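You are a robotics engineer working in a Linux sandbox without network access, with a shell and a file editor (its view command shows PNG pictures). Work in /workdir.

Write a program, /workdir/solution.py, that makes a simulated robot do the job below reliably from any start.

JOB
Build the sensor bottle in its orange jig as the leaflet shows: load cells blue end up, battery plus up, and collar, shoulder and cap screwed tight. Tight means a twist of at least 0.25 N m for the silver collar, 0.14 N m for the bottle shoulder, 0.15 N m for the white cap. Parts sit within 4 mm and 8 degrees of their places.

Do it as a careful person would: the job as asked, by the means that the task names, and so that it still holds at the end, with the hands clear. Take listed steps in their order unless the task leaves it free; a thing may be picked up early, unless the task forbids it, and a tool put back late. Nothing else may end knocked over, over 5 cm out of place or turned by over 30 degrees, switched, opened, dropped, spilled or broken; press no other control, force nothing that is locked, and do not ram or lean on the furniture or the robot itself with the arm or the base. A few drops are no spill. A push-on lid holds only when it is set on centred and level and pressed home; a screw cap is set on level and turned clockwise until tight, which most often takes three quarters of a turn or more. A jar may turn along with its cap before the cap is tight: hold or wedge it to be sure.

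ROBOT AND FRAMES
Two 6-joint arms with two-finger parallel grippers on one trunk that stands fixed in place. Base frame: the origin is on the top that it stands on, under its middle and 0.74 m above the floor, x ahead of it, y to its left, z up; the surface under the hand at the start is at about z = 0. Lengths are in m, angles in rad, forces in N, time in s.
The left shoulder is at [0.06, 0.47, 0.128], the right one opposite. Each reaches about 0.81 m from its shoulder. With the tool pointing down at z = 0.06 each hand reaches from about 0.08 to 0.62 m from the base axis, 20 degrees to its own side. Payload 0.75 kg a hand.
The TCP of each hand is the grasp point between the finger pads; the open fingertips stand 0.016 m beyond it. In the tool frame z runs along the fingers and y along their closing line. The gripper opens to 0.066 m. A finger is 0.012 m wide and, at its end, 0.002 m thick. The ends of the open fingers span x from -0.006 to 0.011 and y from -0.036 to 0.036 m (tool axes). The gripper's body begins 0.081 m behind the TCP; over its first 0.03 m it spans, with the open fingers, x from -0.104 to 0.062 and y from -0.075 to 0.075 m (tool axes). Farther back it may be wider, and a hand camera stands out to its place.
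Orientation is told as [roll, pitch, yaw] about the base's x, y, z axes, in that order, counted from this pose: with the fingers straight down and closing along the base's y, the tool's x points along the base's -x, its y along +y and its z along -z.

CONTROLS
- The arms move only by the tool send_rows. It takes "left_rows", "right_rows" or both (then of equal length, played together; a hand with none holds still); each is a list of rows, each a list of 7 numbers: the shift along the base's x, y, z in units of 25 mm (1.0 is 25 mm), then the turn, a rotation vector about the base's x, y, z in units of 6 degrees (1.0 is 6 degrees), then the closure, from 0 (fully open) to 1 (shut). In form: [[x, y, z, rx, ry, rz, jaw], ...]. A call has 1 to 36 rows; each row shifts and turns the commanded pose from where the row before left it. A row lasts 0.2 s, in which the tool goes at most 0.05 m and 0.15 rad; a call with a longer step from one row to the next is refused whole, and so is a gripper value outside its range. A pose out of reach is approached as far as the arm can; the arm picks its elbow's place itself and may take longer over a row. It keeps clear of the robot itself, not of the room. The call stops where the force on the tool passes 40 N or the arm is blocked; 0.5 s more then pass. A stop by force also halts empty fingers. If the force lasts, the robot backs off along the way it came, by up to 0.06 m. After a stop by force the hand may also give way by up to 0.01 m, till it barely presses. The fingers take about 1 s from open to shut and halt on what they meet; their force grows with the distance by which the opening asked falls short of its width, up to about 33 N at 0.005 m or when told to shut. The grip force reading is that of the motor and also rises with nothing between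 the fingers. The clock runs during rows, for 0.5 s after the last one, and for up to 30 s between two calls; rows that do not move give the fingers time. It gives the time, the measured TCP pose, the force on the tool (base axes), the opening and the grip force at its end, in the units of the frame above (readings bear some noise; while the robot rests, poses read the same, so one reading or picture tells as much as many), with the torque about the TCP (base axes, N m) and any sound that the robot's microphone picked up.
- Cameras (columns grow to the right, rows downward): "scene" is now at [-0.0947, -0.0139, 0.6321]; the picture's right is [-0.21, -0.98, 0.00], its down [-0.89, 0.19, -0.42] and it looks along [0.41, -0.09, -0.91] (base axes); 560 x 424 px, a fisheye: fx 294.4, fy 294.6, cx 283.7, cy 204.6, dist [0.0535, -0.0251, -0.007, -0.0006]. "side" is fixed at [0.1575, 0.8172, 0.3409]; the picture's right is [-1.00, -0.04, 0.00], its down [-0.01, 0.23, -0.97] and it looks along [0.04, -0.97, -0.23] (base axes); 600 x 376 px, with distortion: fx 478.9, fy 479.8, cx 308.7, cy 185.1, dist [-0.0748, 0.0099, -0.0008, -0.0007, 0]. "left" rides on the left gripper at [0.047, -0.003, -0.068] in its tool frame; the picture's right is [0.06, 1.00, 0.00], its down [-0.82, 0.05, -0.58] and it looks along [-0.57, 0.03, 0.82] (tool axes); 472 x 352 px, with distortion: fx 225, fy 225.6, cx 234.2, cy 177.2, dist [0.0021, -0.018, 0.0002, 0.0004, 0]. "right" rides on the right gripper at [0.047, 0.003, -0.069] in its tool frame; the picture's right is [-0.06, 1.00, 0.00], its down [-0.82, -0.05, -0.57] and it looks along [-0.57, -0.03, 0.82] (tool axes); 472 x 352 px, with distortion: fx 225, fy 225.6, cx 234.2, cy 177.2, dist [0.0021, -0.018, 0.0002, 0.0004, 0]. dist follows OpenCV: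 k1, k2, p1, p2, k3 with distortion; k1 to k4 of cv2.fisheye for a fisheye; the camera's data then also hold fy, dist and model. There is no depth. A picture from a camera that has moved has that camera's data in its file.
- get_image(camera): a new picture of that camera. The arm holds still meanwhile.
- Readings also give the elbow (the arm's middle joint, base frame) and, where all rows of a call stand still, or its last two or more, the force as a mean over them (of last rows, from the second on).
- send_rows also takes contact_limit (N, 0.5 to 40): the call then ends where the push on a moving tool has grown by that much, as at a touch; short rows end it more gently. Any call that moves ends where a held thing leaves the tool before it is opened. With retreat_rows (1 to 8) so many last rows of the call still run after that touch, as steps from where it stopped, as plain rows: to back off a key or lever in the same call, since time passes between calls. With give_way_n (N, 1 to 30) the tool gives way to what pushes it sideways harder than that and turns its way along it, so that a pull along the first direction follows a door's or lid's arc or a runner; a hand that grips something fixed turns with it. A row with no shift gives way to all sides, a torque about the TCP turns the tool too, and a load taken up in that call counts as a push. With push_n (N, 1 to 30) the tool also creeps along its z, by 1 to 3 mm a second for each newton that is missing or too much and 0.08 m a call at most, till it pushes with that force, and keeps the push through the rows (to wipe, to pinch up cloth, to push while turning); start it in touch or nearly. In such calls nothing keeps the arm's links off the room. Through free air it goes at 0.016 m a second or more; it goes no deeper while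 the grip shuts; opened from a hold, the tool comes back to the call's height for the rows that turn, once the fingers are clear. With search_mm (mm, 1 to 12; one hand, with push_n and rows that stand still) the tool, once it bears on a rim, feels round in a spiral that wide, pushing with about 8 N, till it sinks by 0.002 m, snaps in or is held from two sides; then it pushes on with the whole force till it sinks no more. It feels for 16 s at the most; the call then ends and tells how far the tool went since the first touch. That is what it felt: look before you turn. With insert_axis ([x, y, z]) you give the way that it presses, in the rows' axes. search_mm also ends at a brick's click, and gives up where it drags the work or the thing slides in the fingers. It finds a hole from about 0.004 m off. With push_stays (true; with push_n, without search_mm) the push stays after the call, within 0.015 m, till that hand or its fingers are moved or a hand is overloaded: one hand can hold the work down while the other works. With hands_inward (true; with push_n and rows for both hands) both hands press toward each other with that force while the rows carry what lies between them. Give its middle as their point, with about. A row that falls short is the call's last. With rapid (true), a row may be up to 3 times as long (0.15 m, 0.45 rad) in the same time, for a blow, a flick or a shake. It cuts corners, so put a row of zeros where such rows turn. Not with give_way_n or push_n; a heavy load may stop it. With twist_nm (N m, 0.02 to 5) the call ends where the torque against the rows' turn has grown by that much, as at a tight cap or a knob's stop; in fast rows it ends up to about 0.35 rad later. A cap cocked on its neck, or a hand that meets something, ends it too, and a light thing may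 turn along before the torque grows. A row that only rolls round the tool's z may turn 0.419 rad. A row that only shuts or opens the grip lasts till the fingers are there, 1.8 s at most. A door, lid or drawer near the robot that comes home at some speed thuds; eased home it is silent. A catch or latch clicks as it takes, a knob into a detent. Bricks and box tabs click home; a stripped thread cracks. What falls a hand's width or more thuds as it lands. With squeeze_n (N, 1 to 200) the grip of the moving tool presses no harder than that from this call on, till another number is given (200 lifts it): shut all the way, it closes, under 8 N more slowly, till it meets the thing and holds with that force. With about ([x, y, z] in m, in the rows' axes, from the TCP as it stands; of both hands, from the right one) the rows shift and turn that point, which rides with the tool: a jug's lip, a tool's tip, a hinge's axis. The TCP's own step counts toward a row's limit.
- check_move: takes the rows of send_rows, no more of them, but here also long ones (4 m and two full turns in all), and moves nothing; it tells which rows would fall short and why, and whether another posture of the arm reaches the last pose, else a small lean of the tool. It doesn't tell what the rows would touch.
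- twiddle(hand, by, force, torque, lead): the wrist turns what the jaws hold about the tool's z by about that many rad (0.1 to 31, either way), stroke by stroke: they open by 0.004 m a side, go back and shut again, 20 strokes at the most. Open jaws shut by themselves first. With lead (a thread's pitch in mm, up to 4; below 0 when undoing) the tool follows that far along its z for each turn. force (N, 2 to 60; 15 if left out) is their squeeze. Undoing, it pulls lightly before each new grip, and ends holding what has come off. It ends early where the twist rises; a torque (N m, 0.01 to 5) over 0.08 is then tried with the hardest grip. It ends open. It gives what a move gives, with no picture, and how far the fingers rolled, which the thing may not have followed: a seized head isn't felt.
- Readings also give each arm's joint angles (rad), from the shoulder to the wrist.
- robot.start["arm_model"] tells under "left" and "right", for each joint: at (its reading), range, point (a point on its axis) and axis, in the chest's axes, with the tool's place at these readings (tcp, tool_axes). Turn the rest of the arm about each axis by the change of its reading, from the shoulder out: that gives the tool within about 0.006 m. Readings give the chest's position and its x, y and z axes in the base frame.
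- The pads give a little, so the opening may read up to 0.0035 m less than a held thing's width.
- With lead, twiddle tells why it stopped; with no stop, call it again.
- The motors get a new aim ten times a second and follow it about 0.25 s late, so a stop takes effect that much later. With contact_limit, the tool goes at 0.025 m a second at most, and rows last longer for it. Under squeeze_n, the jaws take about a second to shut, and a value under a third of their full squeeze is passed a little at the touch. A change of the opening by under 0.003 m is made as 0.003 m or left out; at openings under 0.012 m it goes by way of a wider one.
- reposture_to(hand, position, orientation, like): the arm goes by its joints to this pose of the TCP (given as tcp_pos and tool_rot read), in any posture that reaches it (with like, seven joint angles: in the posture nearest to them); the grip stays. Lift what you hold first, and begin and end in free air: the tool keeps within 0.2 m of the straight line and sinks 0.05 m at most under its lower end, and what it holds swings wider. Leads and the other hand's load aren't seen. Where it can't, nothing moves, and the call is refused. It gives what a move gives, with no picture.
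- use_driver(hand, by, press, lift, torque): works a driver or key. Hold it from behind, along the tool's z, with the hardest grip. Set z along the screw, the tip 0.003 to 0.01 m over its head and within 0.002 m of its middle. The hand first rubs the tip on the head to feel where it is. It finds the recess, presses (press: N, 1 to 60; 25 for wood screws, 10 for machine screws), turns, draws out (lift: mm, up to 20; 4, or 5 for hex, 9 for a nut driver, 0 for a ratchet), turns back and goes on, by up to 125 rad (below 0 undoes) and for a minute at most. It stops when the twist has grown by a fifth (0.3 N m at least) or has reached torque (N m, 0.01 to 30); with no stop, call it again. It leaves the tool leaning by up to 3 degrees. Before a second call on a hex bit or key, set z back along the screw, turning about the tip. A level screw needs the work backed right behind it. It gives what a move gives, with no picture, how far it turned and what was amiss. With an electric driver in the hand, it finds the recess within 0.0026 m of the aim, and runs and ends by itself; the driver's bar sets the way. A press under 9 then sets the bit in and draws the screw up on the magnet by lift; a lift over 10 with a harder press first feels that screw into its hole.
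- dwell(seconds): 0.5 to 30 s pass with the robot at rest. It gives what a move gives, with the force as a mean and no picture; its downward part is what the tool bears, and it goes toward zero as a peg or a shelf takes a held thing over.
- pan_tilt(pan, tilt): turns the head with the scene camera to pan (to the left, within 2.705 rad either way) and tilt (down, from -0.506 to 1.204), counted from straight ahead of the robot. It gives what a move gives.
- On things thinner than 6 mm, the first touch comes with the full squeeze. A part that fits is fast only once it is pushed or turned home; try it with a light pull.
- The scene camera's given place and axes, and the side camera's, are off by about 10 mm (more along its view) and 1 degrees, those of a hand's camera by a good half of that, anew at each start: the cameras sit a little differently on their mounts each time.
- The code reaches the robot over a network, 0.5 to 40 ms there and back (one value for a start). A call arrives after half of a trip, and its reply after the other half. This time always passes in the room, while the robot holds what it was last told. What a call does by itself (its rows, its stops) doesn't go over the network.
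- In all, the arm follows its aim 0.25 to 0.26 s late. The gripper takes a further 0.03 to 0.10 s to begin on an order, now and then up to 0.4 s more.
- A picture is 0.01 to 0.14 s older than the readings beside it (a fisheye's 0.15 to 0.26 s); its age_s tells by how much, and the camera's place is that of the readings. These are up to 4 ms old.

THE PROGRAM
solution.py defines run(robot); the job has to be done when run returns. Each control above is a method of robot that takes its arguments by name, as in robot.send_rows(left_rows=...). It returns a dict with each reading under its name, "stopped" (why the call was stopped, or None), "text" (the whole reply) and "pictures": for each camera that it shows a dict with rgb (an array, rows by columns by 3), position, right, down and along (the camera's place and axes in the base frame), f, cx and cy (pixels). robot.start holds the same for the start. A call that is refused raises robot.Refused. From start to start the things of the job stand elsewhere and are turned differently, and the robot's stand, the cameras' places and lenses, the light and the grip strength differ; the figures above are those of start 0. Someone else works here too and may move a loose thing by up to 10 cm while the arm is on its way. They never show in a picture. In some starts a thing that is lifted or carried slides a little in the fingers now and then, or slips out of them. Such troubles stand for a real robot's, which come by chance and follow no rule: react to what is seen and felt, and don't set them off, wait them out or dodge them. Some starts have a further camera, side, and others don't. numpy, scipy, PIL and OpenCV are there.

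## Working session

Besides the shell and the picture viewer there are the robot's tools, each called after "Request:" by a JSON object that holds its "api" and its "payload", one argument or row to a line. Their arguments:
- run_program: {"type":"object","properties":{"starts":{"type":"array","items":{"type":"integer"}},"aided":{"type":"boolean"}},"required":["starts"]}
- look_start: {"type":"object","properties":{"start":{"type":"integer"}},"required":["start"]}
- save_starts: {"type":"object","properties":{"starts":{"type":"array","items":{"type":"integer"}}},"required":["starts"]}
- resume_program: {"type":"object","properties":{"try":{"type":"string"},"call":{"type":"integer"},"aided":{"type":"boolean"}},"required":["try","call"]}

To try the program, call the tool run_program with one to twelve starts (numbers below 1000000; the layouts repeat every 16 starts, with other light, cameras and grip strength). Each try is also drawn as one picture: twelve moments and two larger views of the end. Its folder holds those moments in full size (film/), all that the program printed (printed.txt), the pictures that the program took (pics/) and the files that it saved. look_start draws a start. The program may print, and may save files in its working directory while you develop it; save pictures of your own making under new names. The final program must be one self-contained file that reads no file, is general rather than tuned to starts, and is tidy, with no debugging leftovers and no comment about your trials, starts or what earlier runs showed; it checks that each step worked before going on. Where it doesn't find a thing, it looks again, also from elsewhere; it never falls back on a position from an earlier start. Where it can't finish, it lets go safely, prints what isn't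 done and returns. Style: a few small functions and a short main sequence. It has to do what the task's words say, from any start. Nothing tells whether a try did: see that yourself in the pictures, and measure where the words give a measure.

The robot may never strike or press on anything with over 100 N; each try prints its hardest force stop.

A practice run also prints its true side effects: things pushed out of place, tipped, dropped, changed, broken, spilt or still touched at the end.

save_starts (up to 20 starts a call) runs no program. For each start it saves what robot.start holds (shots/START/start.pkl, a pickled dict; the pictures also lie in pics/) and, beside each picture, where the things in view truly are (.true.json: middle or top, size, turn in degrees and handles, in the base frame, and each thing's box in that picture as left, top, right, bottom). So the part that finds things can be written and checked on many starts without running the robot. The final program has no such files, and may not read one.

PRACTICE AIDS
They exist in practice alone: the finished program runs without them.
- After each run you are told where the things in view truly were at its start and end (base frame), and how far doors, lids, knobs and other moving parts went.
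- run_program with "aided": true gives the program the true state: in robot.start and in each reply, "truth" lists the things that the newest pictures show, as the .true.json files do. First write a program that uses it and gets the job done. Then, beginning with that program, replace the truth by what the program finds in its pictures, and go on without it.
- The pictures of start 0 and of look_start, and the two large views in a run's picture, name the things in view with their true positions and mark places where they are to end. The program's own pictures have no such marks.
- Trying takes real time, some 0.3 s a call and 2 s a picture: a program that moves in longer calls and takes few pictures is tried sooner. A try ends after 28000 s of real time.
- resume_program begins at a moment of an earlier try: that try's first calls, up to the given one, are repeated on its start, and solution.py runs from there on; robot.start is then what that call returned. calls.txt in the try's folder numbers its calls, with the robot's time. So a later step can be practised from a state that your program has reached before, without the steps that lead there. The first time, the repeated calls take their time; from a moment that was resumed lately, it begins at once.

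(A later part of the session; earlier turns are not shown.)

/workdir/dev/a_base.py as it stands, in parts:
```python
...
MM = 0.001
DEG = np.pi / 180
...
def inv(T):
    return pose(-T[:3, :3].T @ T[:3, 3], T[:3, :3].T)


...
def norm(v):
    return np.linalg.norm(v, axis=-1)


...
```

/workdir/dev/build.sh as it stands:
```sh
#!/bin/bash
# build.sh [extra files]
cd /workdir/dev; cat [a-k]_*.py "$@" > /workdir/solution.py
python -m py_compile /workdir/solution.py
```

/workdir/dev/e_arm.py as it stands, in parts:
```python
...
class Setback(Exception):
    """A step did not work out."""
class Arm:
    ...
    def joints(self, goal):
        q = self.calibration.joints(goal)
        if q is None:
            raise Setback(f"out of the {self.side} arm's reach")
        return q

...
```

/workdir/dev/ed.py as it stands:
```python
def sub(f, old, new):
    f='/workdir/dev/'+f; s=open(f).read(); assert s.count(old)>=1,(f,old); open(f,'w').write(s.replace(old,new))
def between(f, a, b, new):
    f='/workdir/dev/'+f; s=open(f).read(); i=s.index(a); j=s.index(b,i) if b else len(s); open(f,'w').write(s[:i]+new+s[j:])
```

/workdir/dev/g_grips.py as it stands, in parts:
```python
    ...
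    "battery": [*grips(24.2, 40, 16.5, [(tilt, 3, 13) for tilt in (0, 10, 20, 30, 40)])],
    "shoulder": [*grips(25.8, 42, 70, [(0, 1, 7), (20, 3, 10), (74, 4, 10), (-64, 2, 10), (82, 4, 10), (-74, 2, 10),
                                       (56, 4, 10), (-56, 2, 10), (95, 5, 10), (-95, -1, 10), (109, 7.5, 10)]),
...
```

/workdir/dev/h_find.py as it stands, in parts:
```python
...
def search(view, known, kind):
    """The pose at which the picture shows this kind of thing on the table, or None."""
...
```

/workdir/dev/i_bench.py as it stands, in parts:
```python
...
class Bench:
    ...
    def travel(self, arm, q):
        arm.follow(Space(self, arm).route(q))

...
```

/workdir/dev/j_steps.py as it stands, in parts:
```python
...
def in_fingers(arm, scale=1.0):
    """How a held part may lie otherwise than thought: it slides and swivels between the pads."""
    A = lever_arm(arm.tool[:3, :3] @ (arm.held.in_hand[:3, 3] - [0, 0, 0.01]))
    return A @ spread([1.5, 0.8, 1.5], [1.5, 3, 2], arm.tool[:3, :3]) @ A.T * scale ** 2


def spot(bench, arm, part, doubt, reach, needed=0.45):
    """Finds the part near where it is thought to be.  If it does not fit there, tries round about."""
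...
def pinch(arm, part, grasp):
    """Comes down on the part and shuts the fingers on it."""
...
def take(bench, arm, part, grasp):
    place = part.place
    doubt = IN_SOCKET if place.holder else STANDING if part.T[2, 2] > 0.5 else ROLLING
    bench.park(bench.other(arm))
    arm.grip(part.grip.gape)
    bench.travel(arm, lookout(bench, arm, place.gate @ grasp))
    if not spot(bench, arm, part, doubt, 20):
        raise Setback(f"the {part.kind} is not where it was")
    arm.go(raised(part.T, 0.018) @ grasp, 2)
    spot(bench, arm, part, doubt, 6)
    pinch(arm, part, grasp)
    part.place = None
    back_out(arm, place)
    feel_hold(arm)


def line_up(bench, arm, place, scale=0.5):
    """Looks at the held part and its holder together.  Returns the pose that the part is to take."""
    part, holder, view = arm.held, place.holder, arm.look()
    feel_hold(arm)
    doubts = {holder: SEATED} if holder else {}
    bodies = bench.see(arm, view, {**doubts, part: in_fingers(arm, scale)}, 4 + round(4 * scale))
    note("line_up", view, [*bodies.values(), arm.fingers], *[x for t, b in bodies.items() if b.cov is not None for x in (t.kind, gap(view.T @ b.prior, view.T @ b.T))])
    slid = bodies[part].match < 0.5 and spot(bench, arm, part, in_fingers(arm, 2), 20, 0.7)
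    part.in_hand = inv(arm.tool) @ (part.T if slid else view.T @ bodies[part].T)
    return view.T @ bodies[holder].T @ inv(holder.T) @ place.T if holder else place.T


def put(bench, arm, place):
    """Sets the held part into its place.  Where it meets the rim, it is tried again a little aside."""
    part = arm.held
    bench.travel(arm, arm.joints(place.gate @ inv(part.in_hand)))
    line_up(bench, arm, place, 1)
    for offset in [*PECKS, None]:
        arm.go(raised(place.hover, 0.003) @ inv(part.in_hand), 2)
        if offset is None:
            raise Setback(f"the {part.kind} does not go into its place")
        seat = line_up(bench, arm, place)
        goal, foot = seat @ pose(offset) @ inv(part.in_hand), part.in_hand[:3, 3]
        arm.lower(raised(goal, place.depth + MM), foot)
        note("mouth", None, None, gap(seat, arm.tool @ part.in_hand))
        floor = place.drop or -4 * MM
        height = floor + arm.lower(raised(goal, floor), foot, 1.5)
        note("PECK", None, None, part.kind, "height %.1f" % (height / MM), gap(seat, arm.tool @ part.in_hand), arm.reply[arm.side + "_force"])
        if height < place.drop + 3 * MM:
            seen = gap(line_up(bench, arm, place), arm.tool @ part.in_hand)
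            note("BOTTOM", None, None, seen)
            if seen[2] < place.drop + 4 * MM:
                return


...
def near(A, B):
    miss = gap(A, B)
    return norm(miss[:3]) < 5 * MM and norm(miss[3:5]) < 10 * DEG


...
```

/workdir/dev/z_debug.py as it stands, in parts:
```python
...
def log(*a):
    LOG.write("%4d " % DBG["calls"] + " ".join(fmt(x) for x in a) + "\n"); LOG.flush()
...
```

```bash
cd /workdir/runs; cat > ../dev/ovs.py <<'EOF'
import cv2,numpy as np,sys
# ovs.py RUN:CALL ...  -> /tmp/p.png
ims=[]
for a in sys.argv[1:]:
    if ':' in a: run,a=a.split(':')
    im=cv2.imread('/workdir/runs/%s/ov/%04d.jpg'%(run,int(a))); im=cv2.resize(im,(630,470),interpolation=cv2.INTER_AREA)
    cv2.putText(im,a,(5,20),0,0.6,(0,0,255),2); ims.append(im)
while len(ims)%2: ims.append(ims[0]*0)
cv2.imwrite('/tmp/p.png',np.vstack([np.hstack(ims[i:i+2]) for i in range(0,len(ims),2)]))
EOF
python ../dev/ovs.py 045_start49:935 952 955 976; awk '$1>=957 && $1<=1030' 045_start37/log.txt | cut -c1-150 | grep -v "   step" | head -14;  awk '$1>=947 && $1<=1030' 045_start57/log.txt | cut -c1-150 | grep -v "   step" | head -14
```

```text
 957 plan shoulder 2.63 left w26 t-64 -> [100 140] up
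 961 spot shoulder [[-3.   3.8  0.7] mm [ 1.7  0.3 -1.4] deg] 0.76/183
 964 spot shoulder [[-0.2  0.8  0.1] mm [-0.6 -0.   0.1] deg] 0.69/177
 971 lowered [[-0.3 -0.6 -0.5] mm [ 0.1  0.5 -0.1] deg]
 972 gripped 25.50
 977 line_up shoulder [[ 0.6 -0.3  0.3] mm [-0.6 -1.3 -0. ] deg] 0.82/124
 981 line_up shoulder [[ 0.2  0.2 -0.1] mm [ 0.2 -0.1 -0. ] deg] 0.78/118
 991 mouth [[-0.1  0.  26.2] mm [ 0.1 -0.5 -0.1] deg]
 999 PECK shoulder height 3.4 [[ 0.4 -1.7  3.4] mm [-0.6 -0.9 -0.5] deg] [-3.4, 1.9, 16.4]
1001 line_up shoulder [[0.4 0.4 0.1] mm [ 0.3 -0.3 -0.1] deg] 0.79/117
1008 mouth [[ 1.   1.  26.2] mm [-0.   0.2  0.4] deg]
1016 PECK shoulder height 3.5 [[ 1.3 -1.7  3.5] mm [-0.4 -0.9 -0.6] deg] [0.0, 0.3, 12.8]
1018 line_up shoulder [[ 0.6  0.1 -0. ] mm [ 0.1 -0.4 -0.1] deg] 0.73/112
 947 plan shoulder 2.64 left w26 t-64 -> [320  20] up
 951 spot shoulder [[4.4 4.6 2.8] mm [-1.1  1.1 -1. ] deg] 0.85/152
 953 spot shoulder [[-0.2  1.1 -0. ] mm [ 1.7 -0.4  0.2] deg] 0.70/145
 963 lowered [[0.1 0.3 0.1] mm [0.6 0.2 0.4] deg]
 964 gripped 25.50
 968 line_up shoulder [[ 0.1 -0.1  1.4] mm [-0.7  0.3  0. ] deg] 0.81/113
 973 line_up shoulder [[0.1 0.  0. ] mm [ 0.  -0.1 -0. ] deg] 0.81/122
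 988 mouth [[-0.9 -0.9 26.2] mm [ 0.2  0.7 -0.3] deg]
 997 PECK shoulder height 3.2 [[ 2.2 -0.7  3.2] mm [-0.9 -0.1  0.3] deg] [-1.0, 2.1, 8.2]
1002 line_up shoulder [[ 0.1 -0.7  0.1] mm [-0.6 -0.1 -0.1] deg] 0.74/111
1009 mouth [[-0.7  0.8 25.3] mm [-0.3  0.   0.1] deg]
1016 PECK shoulder height 3.7 [[ 0.7 -0.7  3.7] mm [-1.  -0.3  0.1] deg] [0.6, 1.3, 7.0]
1021 line_up shoulder [[ 0.2 -0.1  0.1] mm [-0.1 -0.2 -0. ] deg] 0.79/114
1030 mouth [[-1.3 -1.1 25.9] mm [-0.5 -0.1 -0.2] deg]
```

View /tmp/p.png

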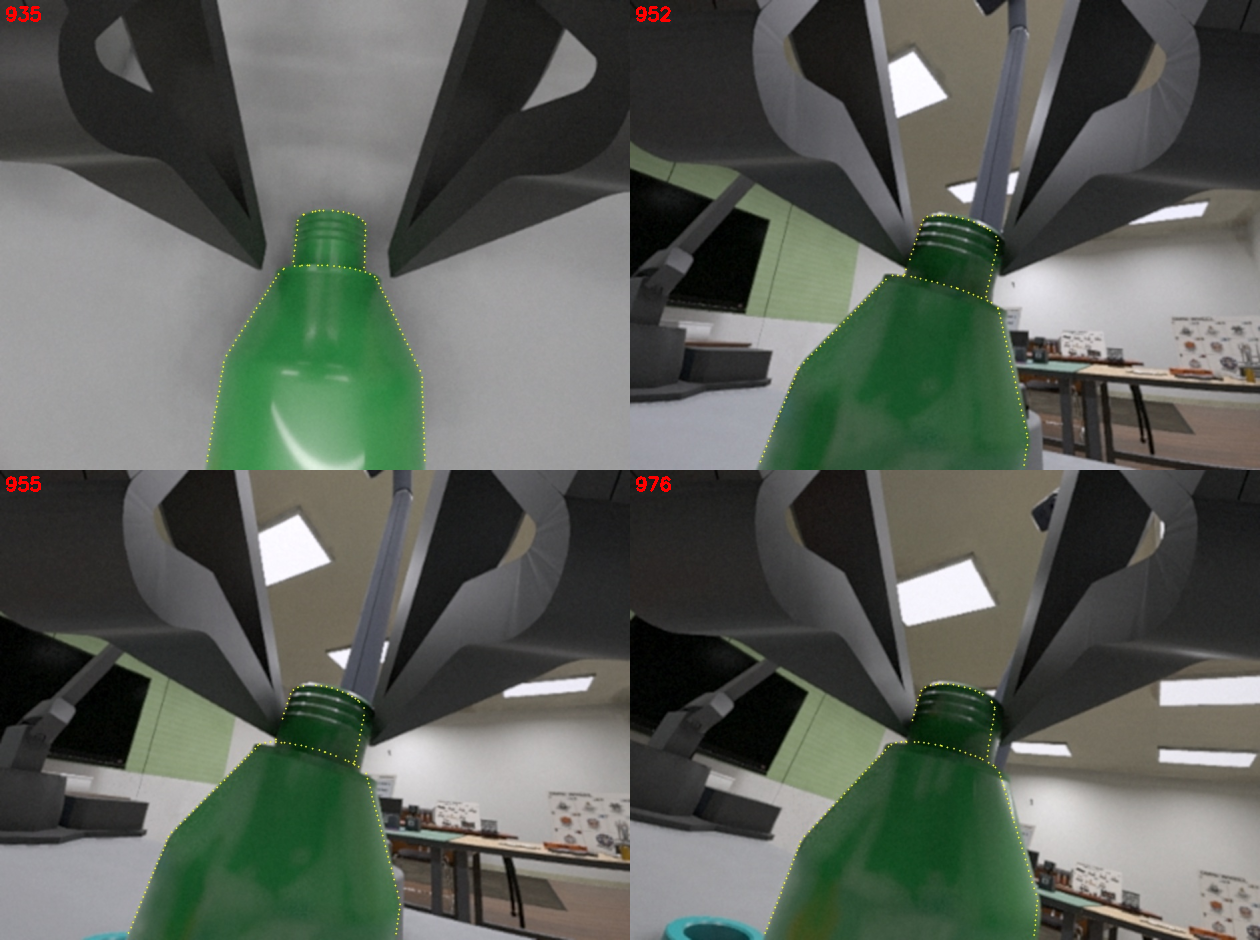

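```bash
cd /workdir/runs; awk '$1>=2060 && $1<=2135' 045_start57/log.txt | cut -c1-230 | grep -v "   step"; echo; awk '$1>=880 && $1<=899' 045_start61/log.txt | cut -c1-150 | grep -v "   step"; echo;  awk '$1>=85 && $1<=100' 045_start50/log.txt | cut -c1-150 | grep -v "   step"; python ../dev/ovs.py 045_start50:93 045_start57:$(awk '$1>=2085 && $1<=2102 && $2=="spot"{c=$1} END{print c}' 045_start57/log.txt)
```

```text
2080 stroke shoulder [13 13 12 15 16 17 13 16 16 10 17 11 16 15 11 18 14 13 16 14 15 16 13 14 20 12 19 17 15 16 15 13 19 11 11] [203.4 -19.5 129.6] [201.3 -21.1 207. ]
2089 spot shoulder [[-0.6 -0.4 -0.2] mm [0.  0.4 0.4] deg] 0.77/118
2101 lowered [[0.  0.1 3. ] mm [-0.  -0.1 -0.2] deg]
2102 gripped 36.40
2102 SETBACK the fingers do not hold the shoulder [([0.205, -0.02, 0.166], 110.0, 0)]
2110 spot shoulder [[-0.2 -0.7 -0.2] mm [-0.1  0.1 -1.2] deg] 0.76/111
2116 lowered [[ 0.4 -0.2  2.7] mm [ 0.7 -0.4 -0.5] deg]
2117 gripped 36.40
2117 SETBACK the fingers do not hold the shoulder [([0.205, -0.02, 0.166], 110.0, 0)]
2125 spot shoulder [[-0.   0.8  0.6] mm [-0.3 -0.   0.1] deg] 0.73/106
2130 lowered [[-0.5 -0.6  0.1] mm [ 0.7 -0.4 -0.2] deg]
2131 gripped 25.50

 880 line_up board [[ 0.3  0.9 -0. ] mm [0. 0. 0.] deg] battery [[-0.   0.1  0. ] mm [ 0. -0. -0.] deg] 0.58/65 0.94/90
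 880 BOTTOM [[ 1.1 -1.1  2.9] mm [-0.6 -0.4 -0.2] deg]
 885 spot battery [[0.2 1.9 0.9] mm [ 0.7  0.9 -0.8] deg] 0.99/104
 885 PLACED battery [[0.2 1.9 0.9] mm [ 0.7  0.9 -0.8] deg] [([0.255, -0.02, 0.153], -47.0, 0)] [([0.255, -0.02, 0.066], -90.0, 0)]
 885 === checkpoint battery real 1124 s
 889 overview [[-2.3  5.3 -2.7] mm [ 0.4 -0.5 -0.6] deg] 0.77/498
 889 search ring 2.41 [368.4 -63.2  -0. ] 0.79/27
 889 search cap 2.14 [ 254.9 -141.9   -0. ] 0.60/19
 889 search shoulder 5.74 [ 132.9 -118.    37.9] 0.96/63
 889 plan shoulder 5.17 right w62 t109 -> [ 120 -177] lying
 892 spot shoulder [[-1.  -1.   0.9] mm [-0.1  0.7  0.4] deg] 0.94/207
 894 spot shoulder [[-3.   7.2  1.7] mm [ 0.6 -1.7 -0.2] deg] 0.37/91
 897 SETBACK the fingers do not get round the shoulder [([0.165, -0.094, 0.027], 76.0, 105)]

  93 spot weight [[8.1 0.7 0.1] mm [-0.2 -2.8 -2.8] deg] 0.70/30
  93 PLACED weight [[8.1 0.7 0.1] mm [-0.2 -2.8 -2.8] deg] [([0.255, 0.081, 0.082], -117.0, 0)] [([0.255, 0.08, 0.066], -90.0, 0)]
  93 SETBACK the weight is not seen in its place [([0.255, 0.081, 0.082], -117.0, 0)]
  97 spot weight [[4.3 2.6 0.3] mm [-1.  -2.1 -4.9] deg] 0.53/15
  99 spot weight [[ 2.5 -2.6 -0.5] mm [-2.3 -0.7 -6.5] deg] 0.53/14
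```

View /tmp/p.png

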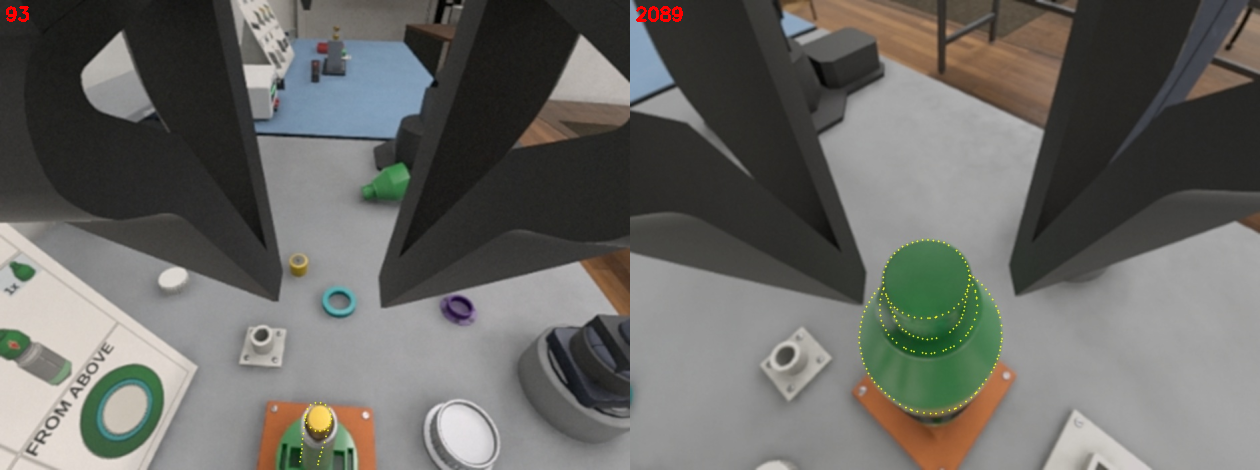

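```bash
cd /workdir/runs; cat > /tmp/s2.py <<'EOF'
import glob,re,collections
S=collections.defaultdict(list)
for f in sorted(glob.glob('/workdir/runs/04[1-9]*/log.txt')):
    L=[l for l in open(f) if '   step' not in l and 'EXTRA' not in l]
    for i,l in enumerate(L):
        if ' plan ' in l and i+4<len(L) and ' spot ' in L[i+1] and ' spot ' in L[i+2]:
            m=[float(re.search(r'([\d.]+)/\d+\s*$',L[i+k])[1]) for k in (1,2)]
            kind=l.split()[2]; bad=any('SETBACK' in x for x in L[i+3:i+6])
            S[kind].append(m)
            if bad or m[1]<0.6: print(f.split('/')[3],L[i+2][:90].strip(),m,'SETBACK' if bad else '')
for k,v in S.items(): print(k,len(v),'first',sorted(x[0] for x in v)[:5],'second',sorted(x[1] for x in v)[:6])
EOF
python /tmp/s2.py
```

```text
041_start3 132 spot cell [[ 0.  0. -0.] mm [0. 0. 0.] deg] 0.00/0 [0.96, 0.0] 
041_start6 882 spot battery [[-0.5 -0.4 -0. ] mm [ 0. -0. -0.] deg] 0.00/0 [0.99, 0.0] SETBACK
042_start35 527 spot pad [[-1.2 -6.6  2. ] mm [-1.1  0.3  4.8] deg] 0.59/114 [0.81, 0.59] 
043_start36 1156 spot board [[-6.8 -3.5  0. ] mm [ 0. -0.  0.] deg] 0.00/8 [1.0, 0.0] SETBACK
043_start36 1294 spot shoulder [[-0.  -0.4  0.6] mm [-0.3  0.1  0.5] deg] 0.94/152 [0.97, 0.94] SETBACK
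043_start36 1311 spot shoulder [[-0.5  0.4 -0.1] mm [ 0.1 -0.1  0.4] deg] 0.77/44 [0.77, 0.77] SETBACK
043_start37 542 spot collar [[0.4 0.3 0.1] mm [-0.2  0.5 -0.1] deg] 0.57/340 [0.77, 0.57] 
043_start37 923 spot shoulder [[0.6 0.1 1. ] mm [ 0.7 -0.3 -0.1] deg] 0.92/156 [0.97, 0.92] SETBACK
043_start37 944 spot shoulder [[ 0.7 -1.2  1.2] mm [-0.3  0.3 -0.4] deg] 0.80/110 [0.89, 0.8] SETBACK
043_start51 128 spot cell [[-0.  0. -0.] mm [ 0.  0. -0.] deg] 0.00/0 [0.97, 0.0] 
043_start51 319 spot pad [[0.5 2.2 2. ] mm [ 1.1 -0.7  0. ] deg] 0.88/166 [0.9, 0.88] SETBACK
043_start51 592 spot collar [[-0.7  2.3  0.2] mm [-0.1  0.1  0.3] deg] 0.04/17 [0.8, 0.04] SETBACK
043_start51 616 spot collar [[-0.5  0.  -0.2] mm [-0.1 -0.4  0.3] deg] 0.57/299 [0.82, 0.57] 
045_start37 519 spot collar [[-0.2  0.7 -0.5] mm [-0.1  0.9  0.2] deg] 0.56/337 [0.83, 0.56] 
045_start37 823 spot battery [[-1.8 -0.3 -0. ] mm [ 0. -0. -0.] deg] 0.00/0 [0.96, 0.0] SETBACK
045_start57 545 spot collar [[ 0.2 -0.3 -1.8] mm [-0.7  1.  -0. ] deg] 0.59/334 [0.69, 0.59] 
045_start59 510 spot collar [[-0.3 -1.1 -0.7] mm [ 0.1 -0.5  0.2] deg] 0.58/332 [0.8, 0.58] 
045_start61 825 spot battery [[-0.1 -0.9  0. ] mm [ 0.  0. -0.] deg] 0.00/0 [0.99, 0.0] SETBACK
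045_start61 894 spot shoulder [[-3.   7.2  1.7] mm [ 0.6 -1.7 -0.2] deg] 0.37/91 [0.94, 0.37] SETBACK
weight 20 first [0.8, 0.8, 0.81, 0.81, 0.81] second [0.78, 0.8, 0.8, 0.81, 0.81, 0.81]
cell 88 first [0.81, 0.82, 0.83, 0.83, 0.83] second [0.0, 0.0, 0.73, 0.75, 0.77, 0.77]
pad 74 first [0.77, 0.8, 0.8, 0.8, 0.81] second [0.59, 0.69, 0.75, 0.79, 0.79, 0.8]
collar 18 first [0.69, 0.72, 0.77, 0.77, 0.8] second [0.04, 0.56, 0.57, 0.57, 0.58, 0.59]
board 18 first [0.94, 0.97, 0.99, 1.0, 1.0] second [0.0, 0.8, 0.87, 0.89, 0.98, 0.99]
battery 20 first [0.94, 0.96, 0.96, 0.98, 0.99] second [0.0, 0.0, 0.0, 0.78, 0.98, 0.98]
shoulder 49 first [0.69, 0.74, 0.75, 0.76, 0.77] second [0.37, 0.6, 0.62, 0.64, 0.69, 0.7]
ring 15 first [0.81, 0.81, 0.81, 0.85, 0.86] second [0.83, 0.84, 0.86, 0.87, 0.89, 0.89]
cap 15 first [0.8, 0.81, 0.82, 0.88, 0.9] second [0.77, 0.78, 0.81, 0.82, 0.82, 0.83]
```

```bash
cd /workdir/dev; python - <<'EOF'
from ed import *
sub('j_steps.py','''    spot(bench, arm, part, doubt, 6)
    pinch(arm, part, grasp)
''','''    if not spot(bench, arm, part, doubt, 6) and not place.holder:
        raise Setback(f"the {part.kind} has been moved")
    pinch(arm, part, grasp)
''')
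sub('j_steps.py','''    part = arm.held
    bench.travel(arm, arm.joints(place.gate @ inv(part.in_hand)))
''','''    part, low_enough = arm.held, place.drop + (3 if place.holder else 7.5) * MM
    bench.travel(arm, arm.joints(place.gate @ inv(part.in_hand)))
''')
sub('j_steps.py','if height < place.drop + 3 * MM:','if height < low_enough:')
sub('j_steps.py','if seen[2] < place.drop + 4 * MM:','if seen[2] < low_enough + MM:')
sub('j_steps.py','return norm(miss[:3]) < 5 * MM and norm(miss[3:5]) < 10 * DEG','return abs(miss[2]) < 4 * MM and norm(miss[:2]) < 10 * MM and norm(miss[3:5]) < 10 * DEG')
sub('j_steps.py','in_fingers(arm, 2), 20, 0.7)','in_fingers(arm, 2), 20, 0.6)')
sub('g_grips.py','[(0, 1, 7), (20, 3, 10), (74','[(0, 1, 9), (20, 3, 10), (74')
EOF
cd ../runs; for d in 045_start*; do grep -B3 TIGHT $d/log.txt | grep stroke | sed 's/\] \[.*//' | awk '{printf "%s:", $3; for(i=NF-5;i<=NF;i++) printf " %s",$i; printf " | "} END{print ""}'; done; grep -h PLACED 04[3-5]*/log.txt | sed 's/[][]/ /g' | awk '{z=$6<0?-$6:$6; if(z>2.2) print $3,$4,$5,$6,$8,$9}'
```

```text
collar: 39 33 21 38 52 49 | shoulder: 28 28 29 33 37 39 | cap: 10 13 11 32 36 49 | 
collar: 13 17 33 45 56 67 | 
collar: 17 18 45 47 55 66 | shoulder: 21 19 32 34 39 39 | cap: 12 16 16 27 36 39 | 
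collar: 13 25 30 11 51 65 | shoulder: 25 28 31 30 35 37 | cap: 10 16 7 12 36 44 | 
collar: 17 11 16 27 18 64 | shoulder: 30 31 37 35 41 39 | cap: 12 13 12 33 39 52 | 
collar: 11 13 27 36 47 55 | shoulder: 22 25 29 30 36 34 | cap: 14 13 32 32 43 50 | 
collar: 29 22 31 38 30 70 | shoulder: 18 26 29 31 32 34 | cap: 8 7 29 35 31 50 | 
collar: 11 11 16 20 29 65 | shoulder: 10 14 27 32 33 34 | cap: 11 9 11 29 37 33 | 
board -0.2 -1.7 3.6 4.3 -2.
board -0.7 -0.9 3.9 3.1 -2.9
board -1. -2.1 5.6 -5.3 3.5
```

```bash
cd /workdir/dev; ./build.sh z_debug.py
```

```text
(no output)
```

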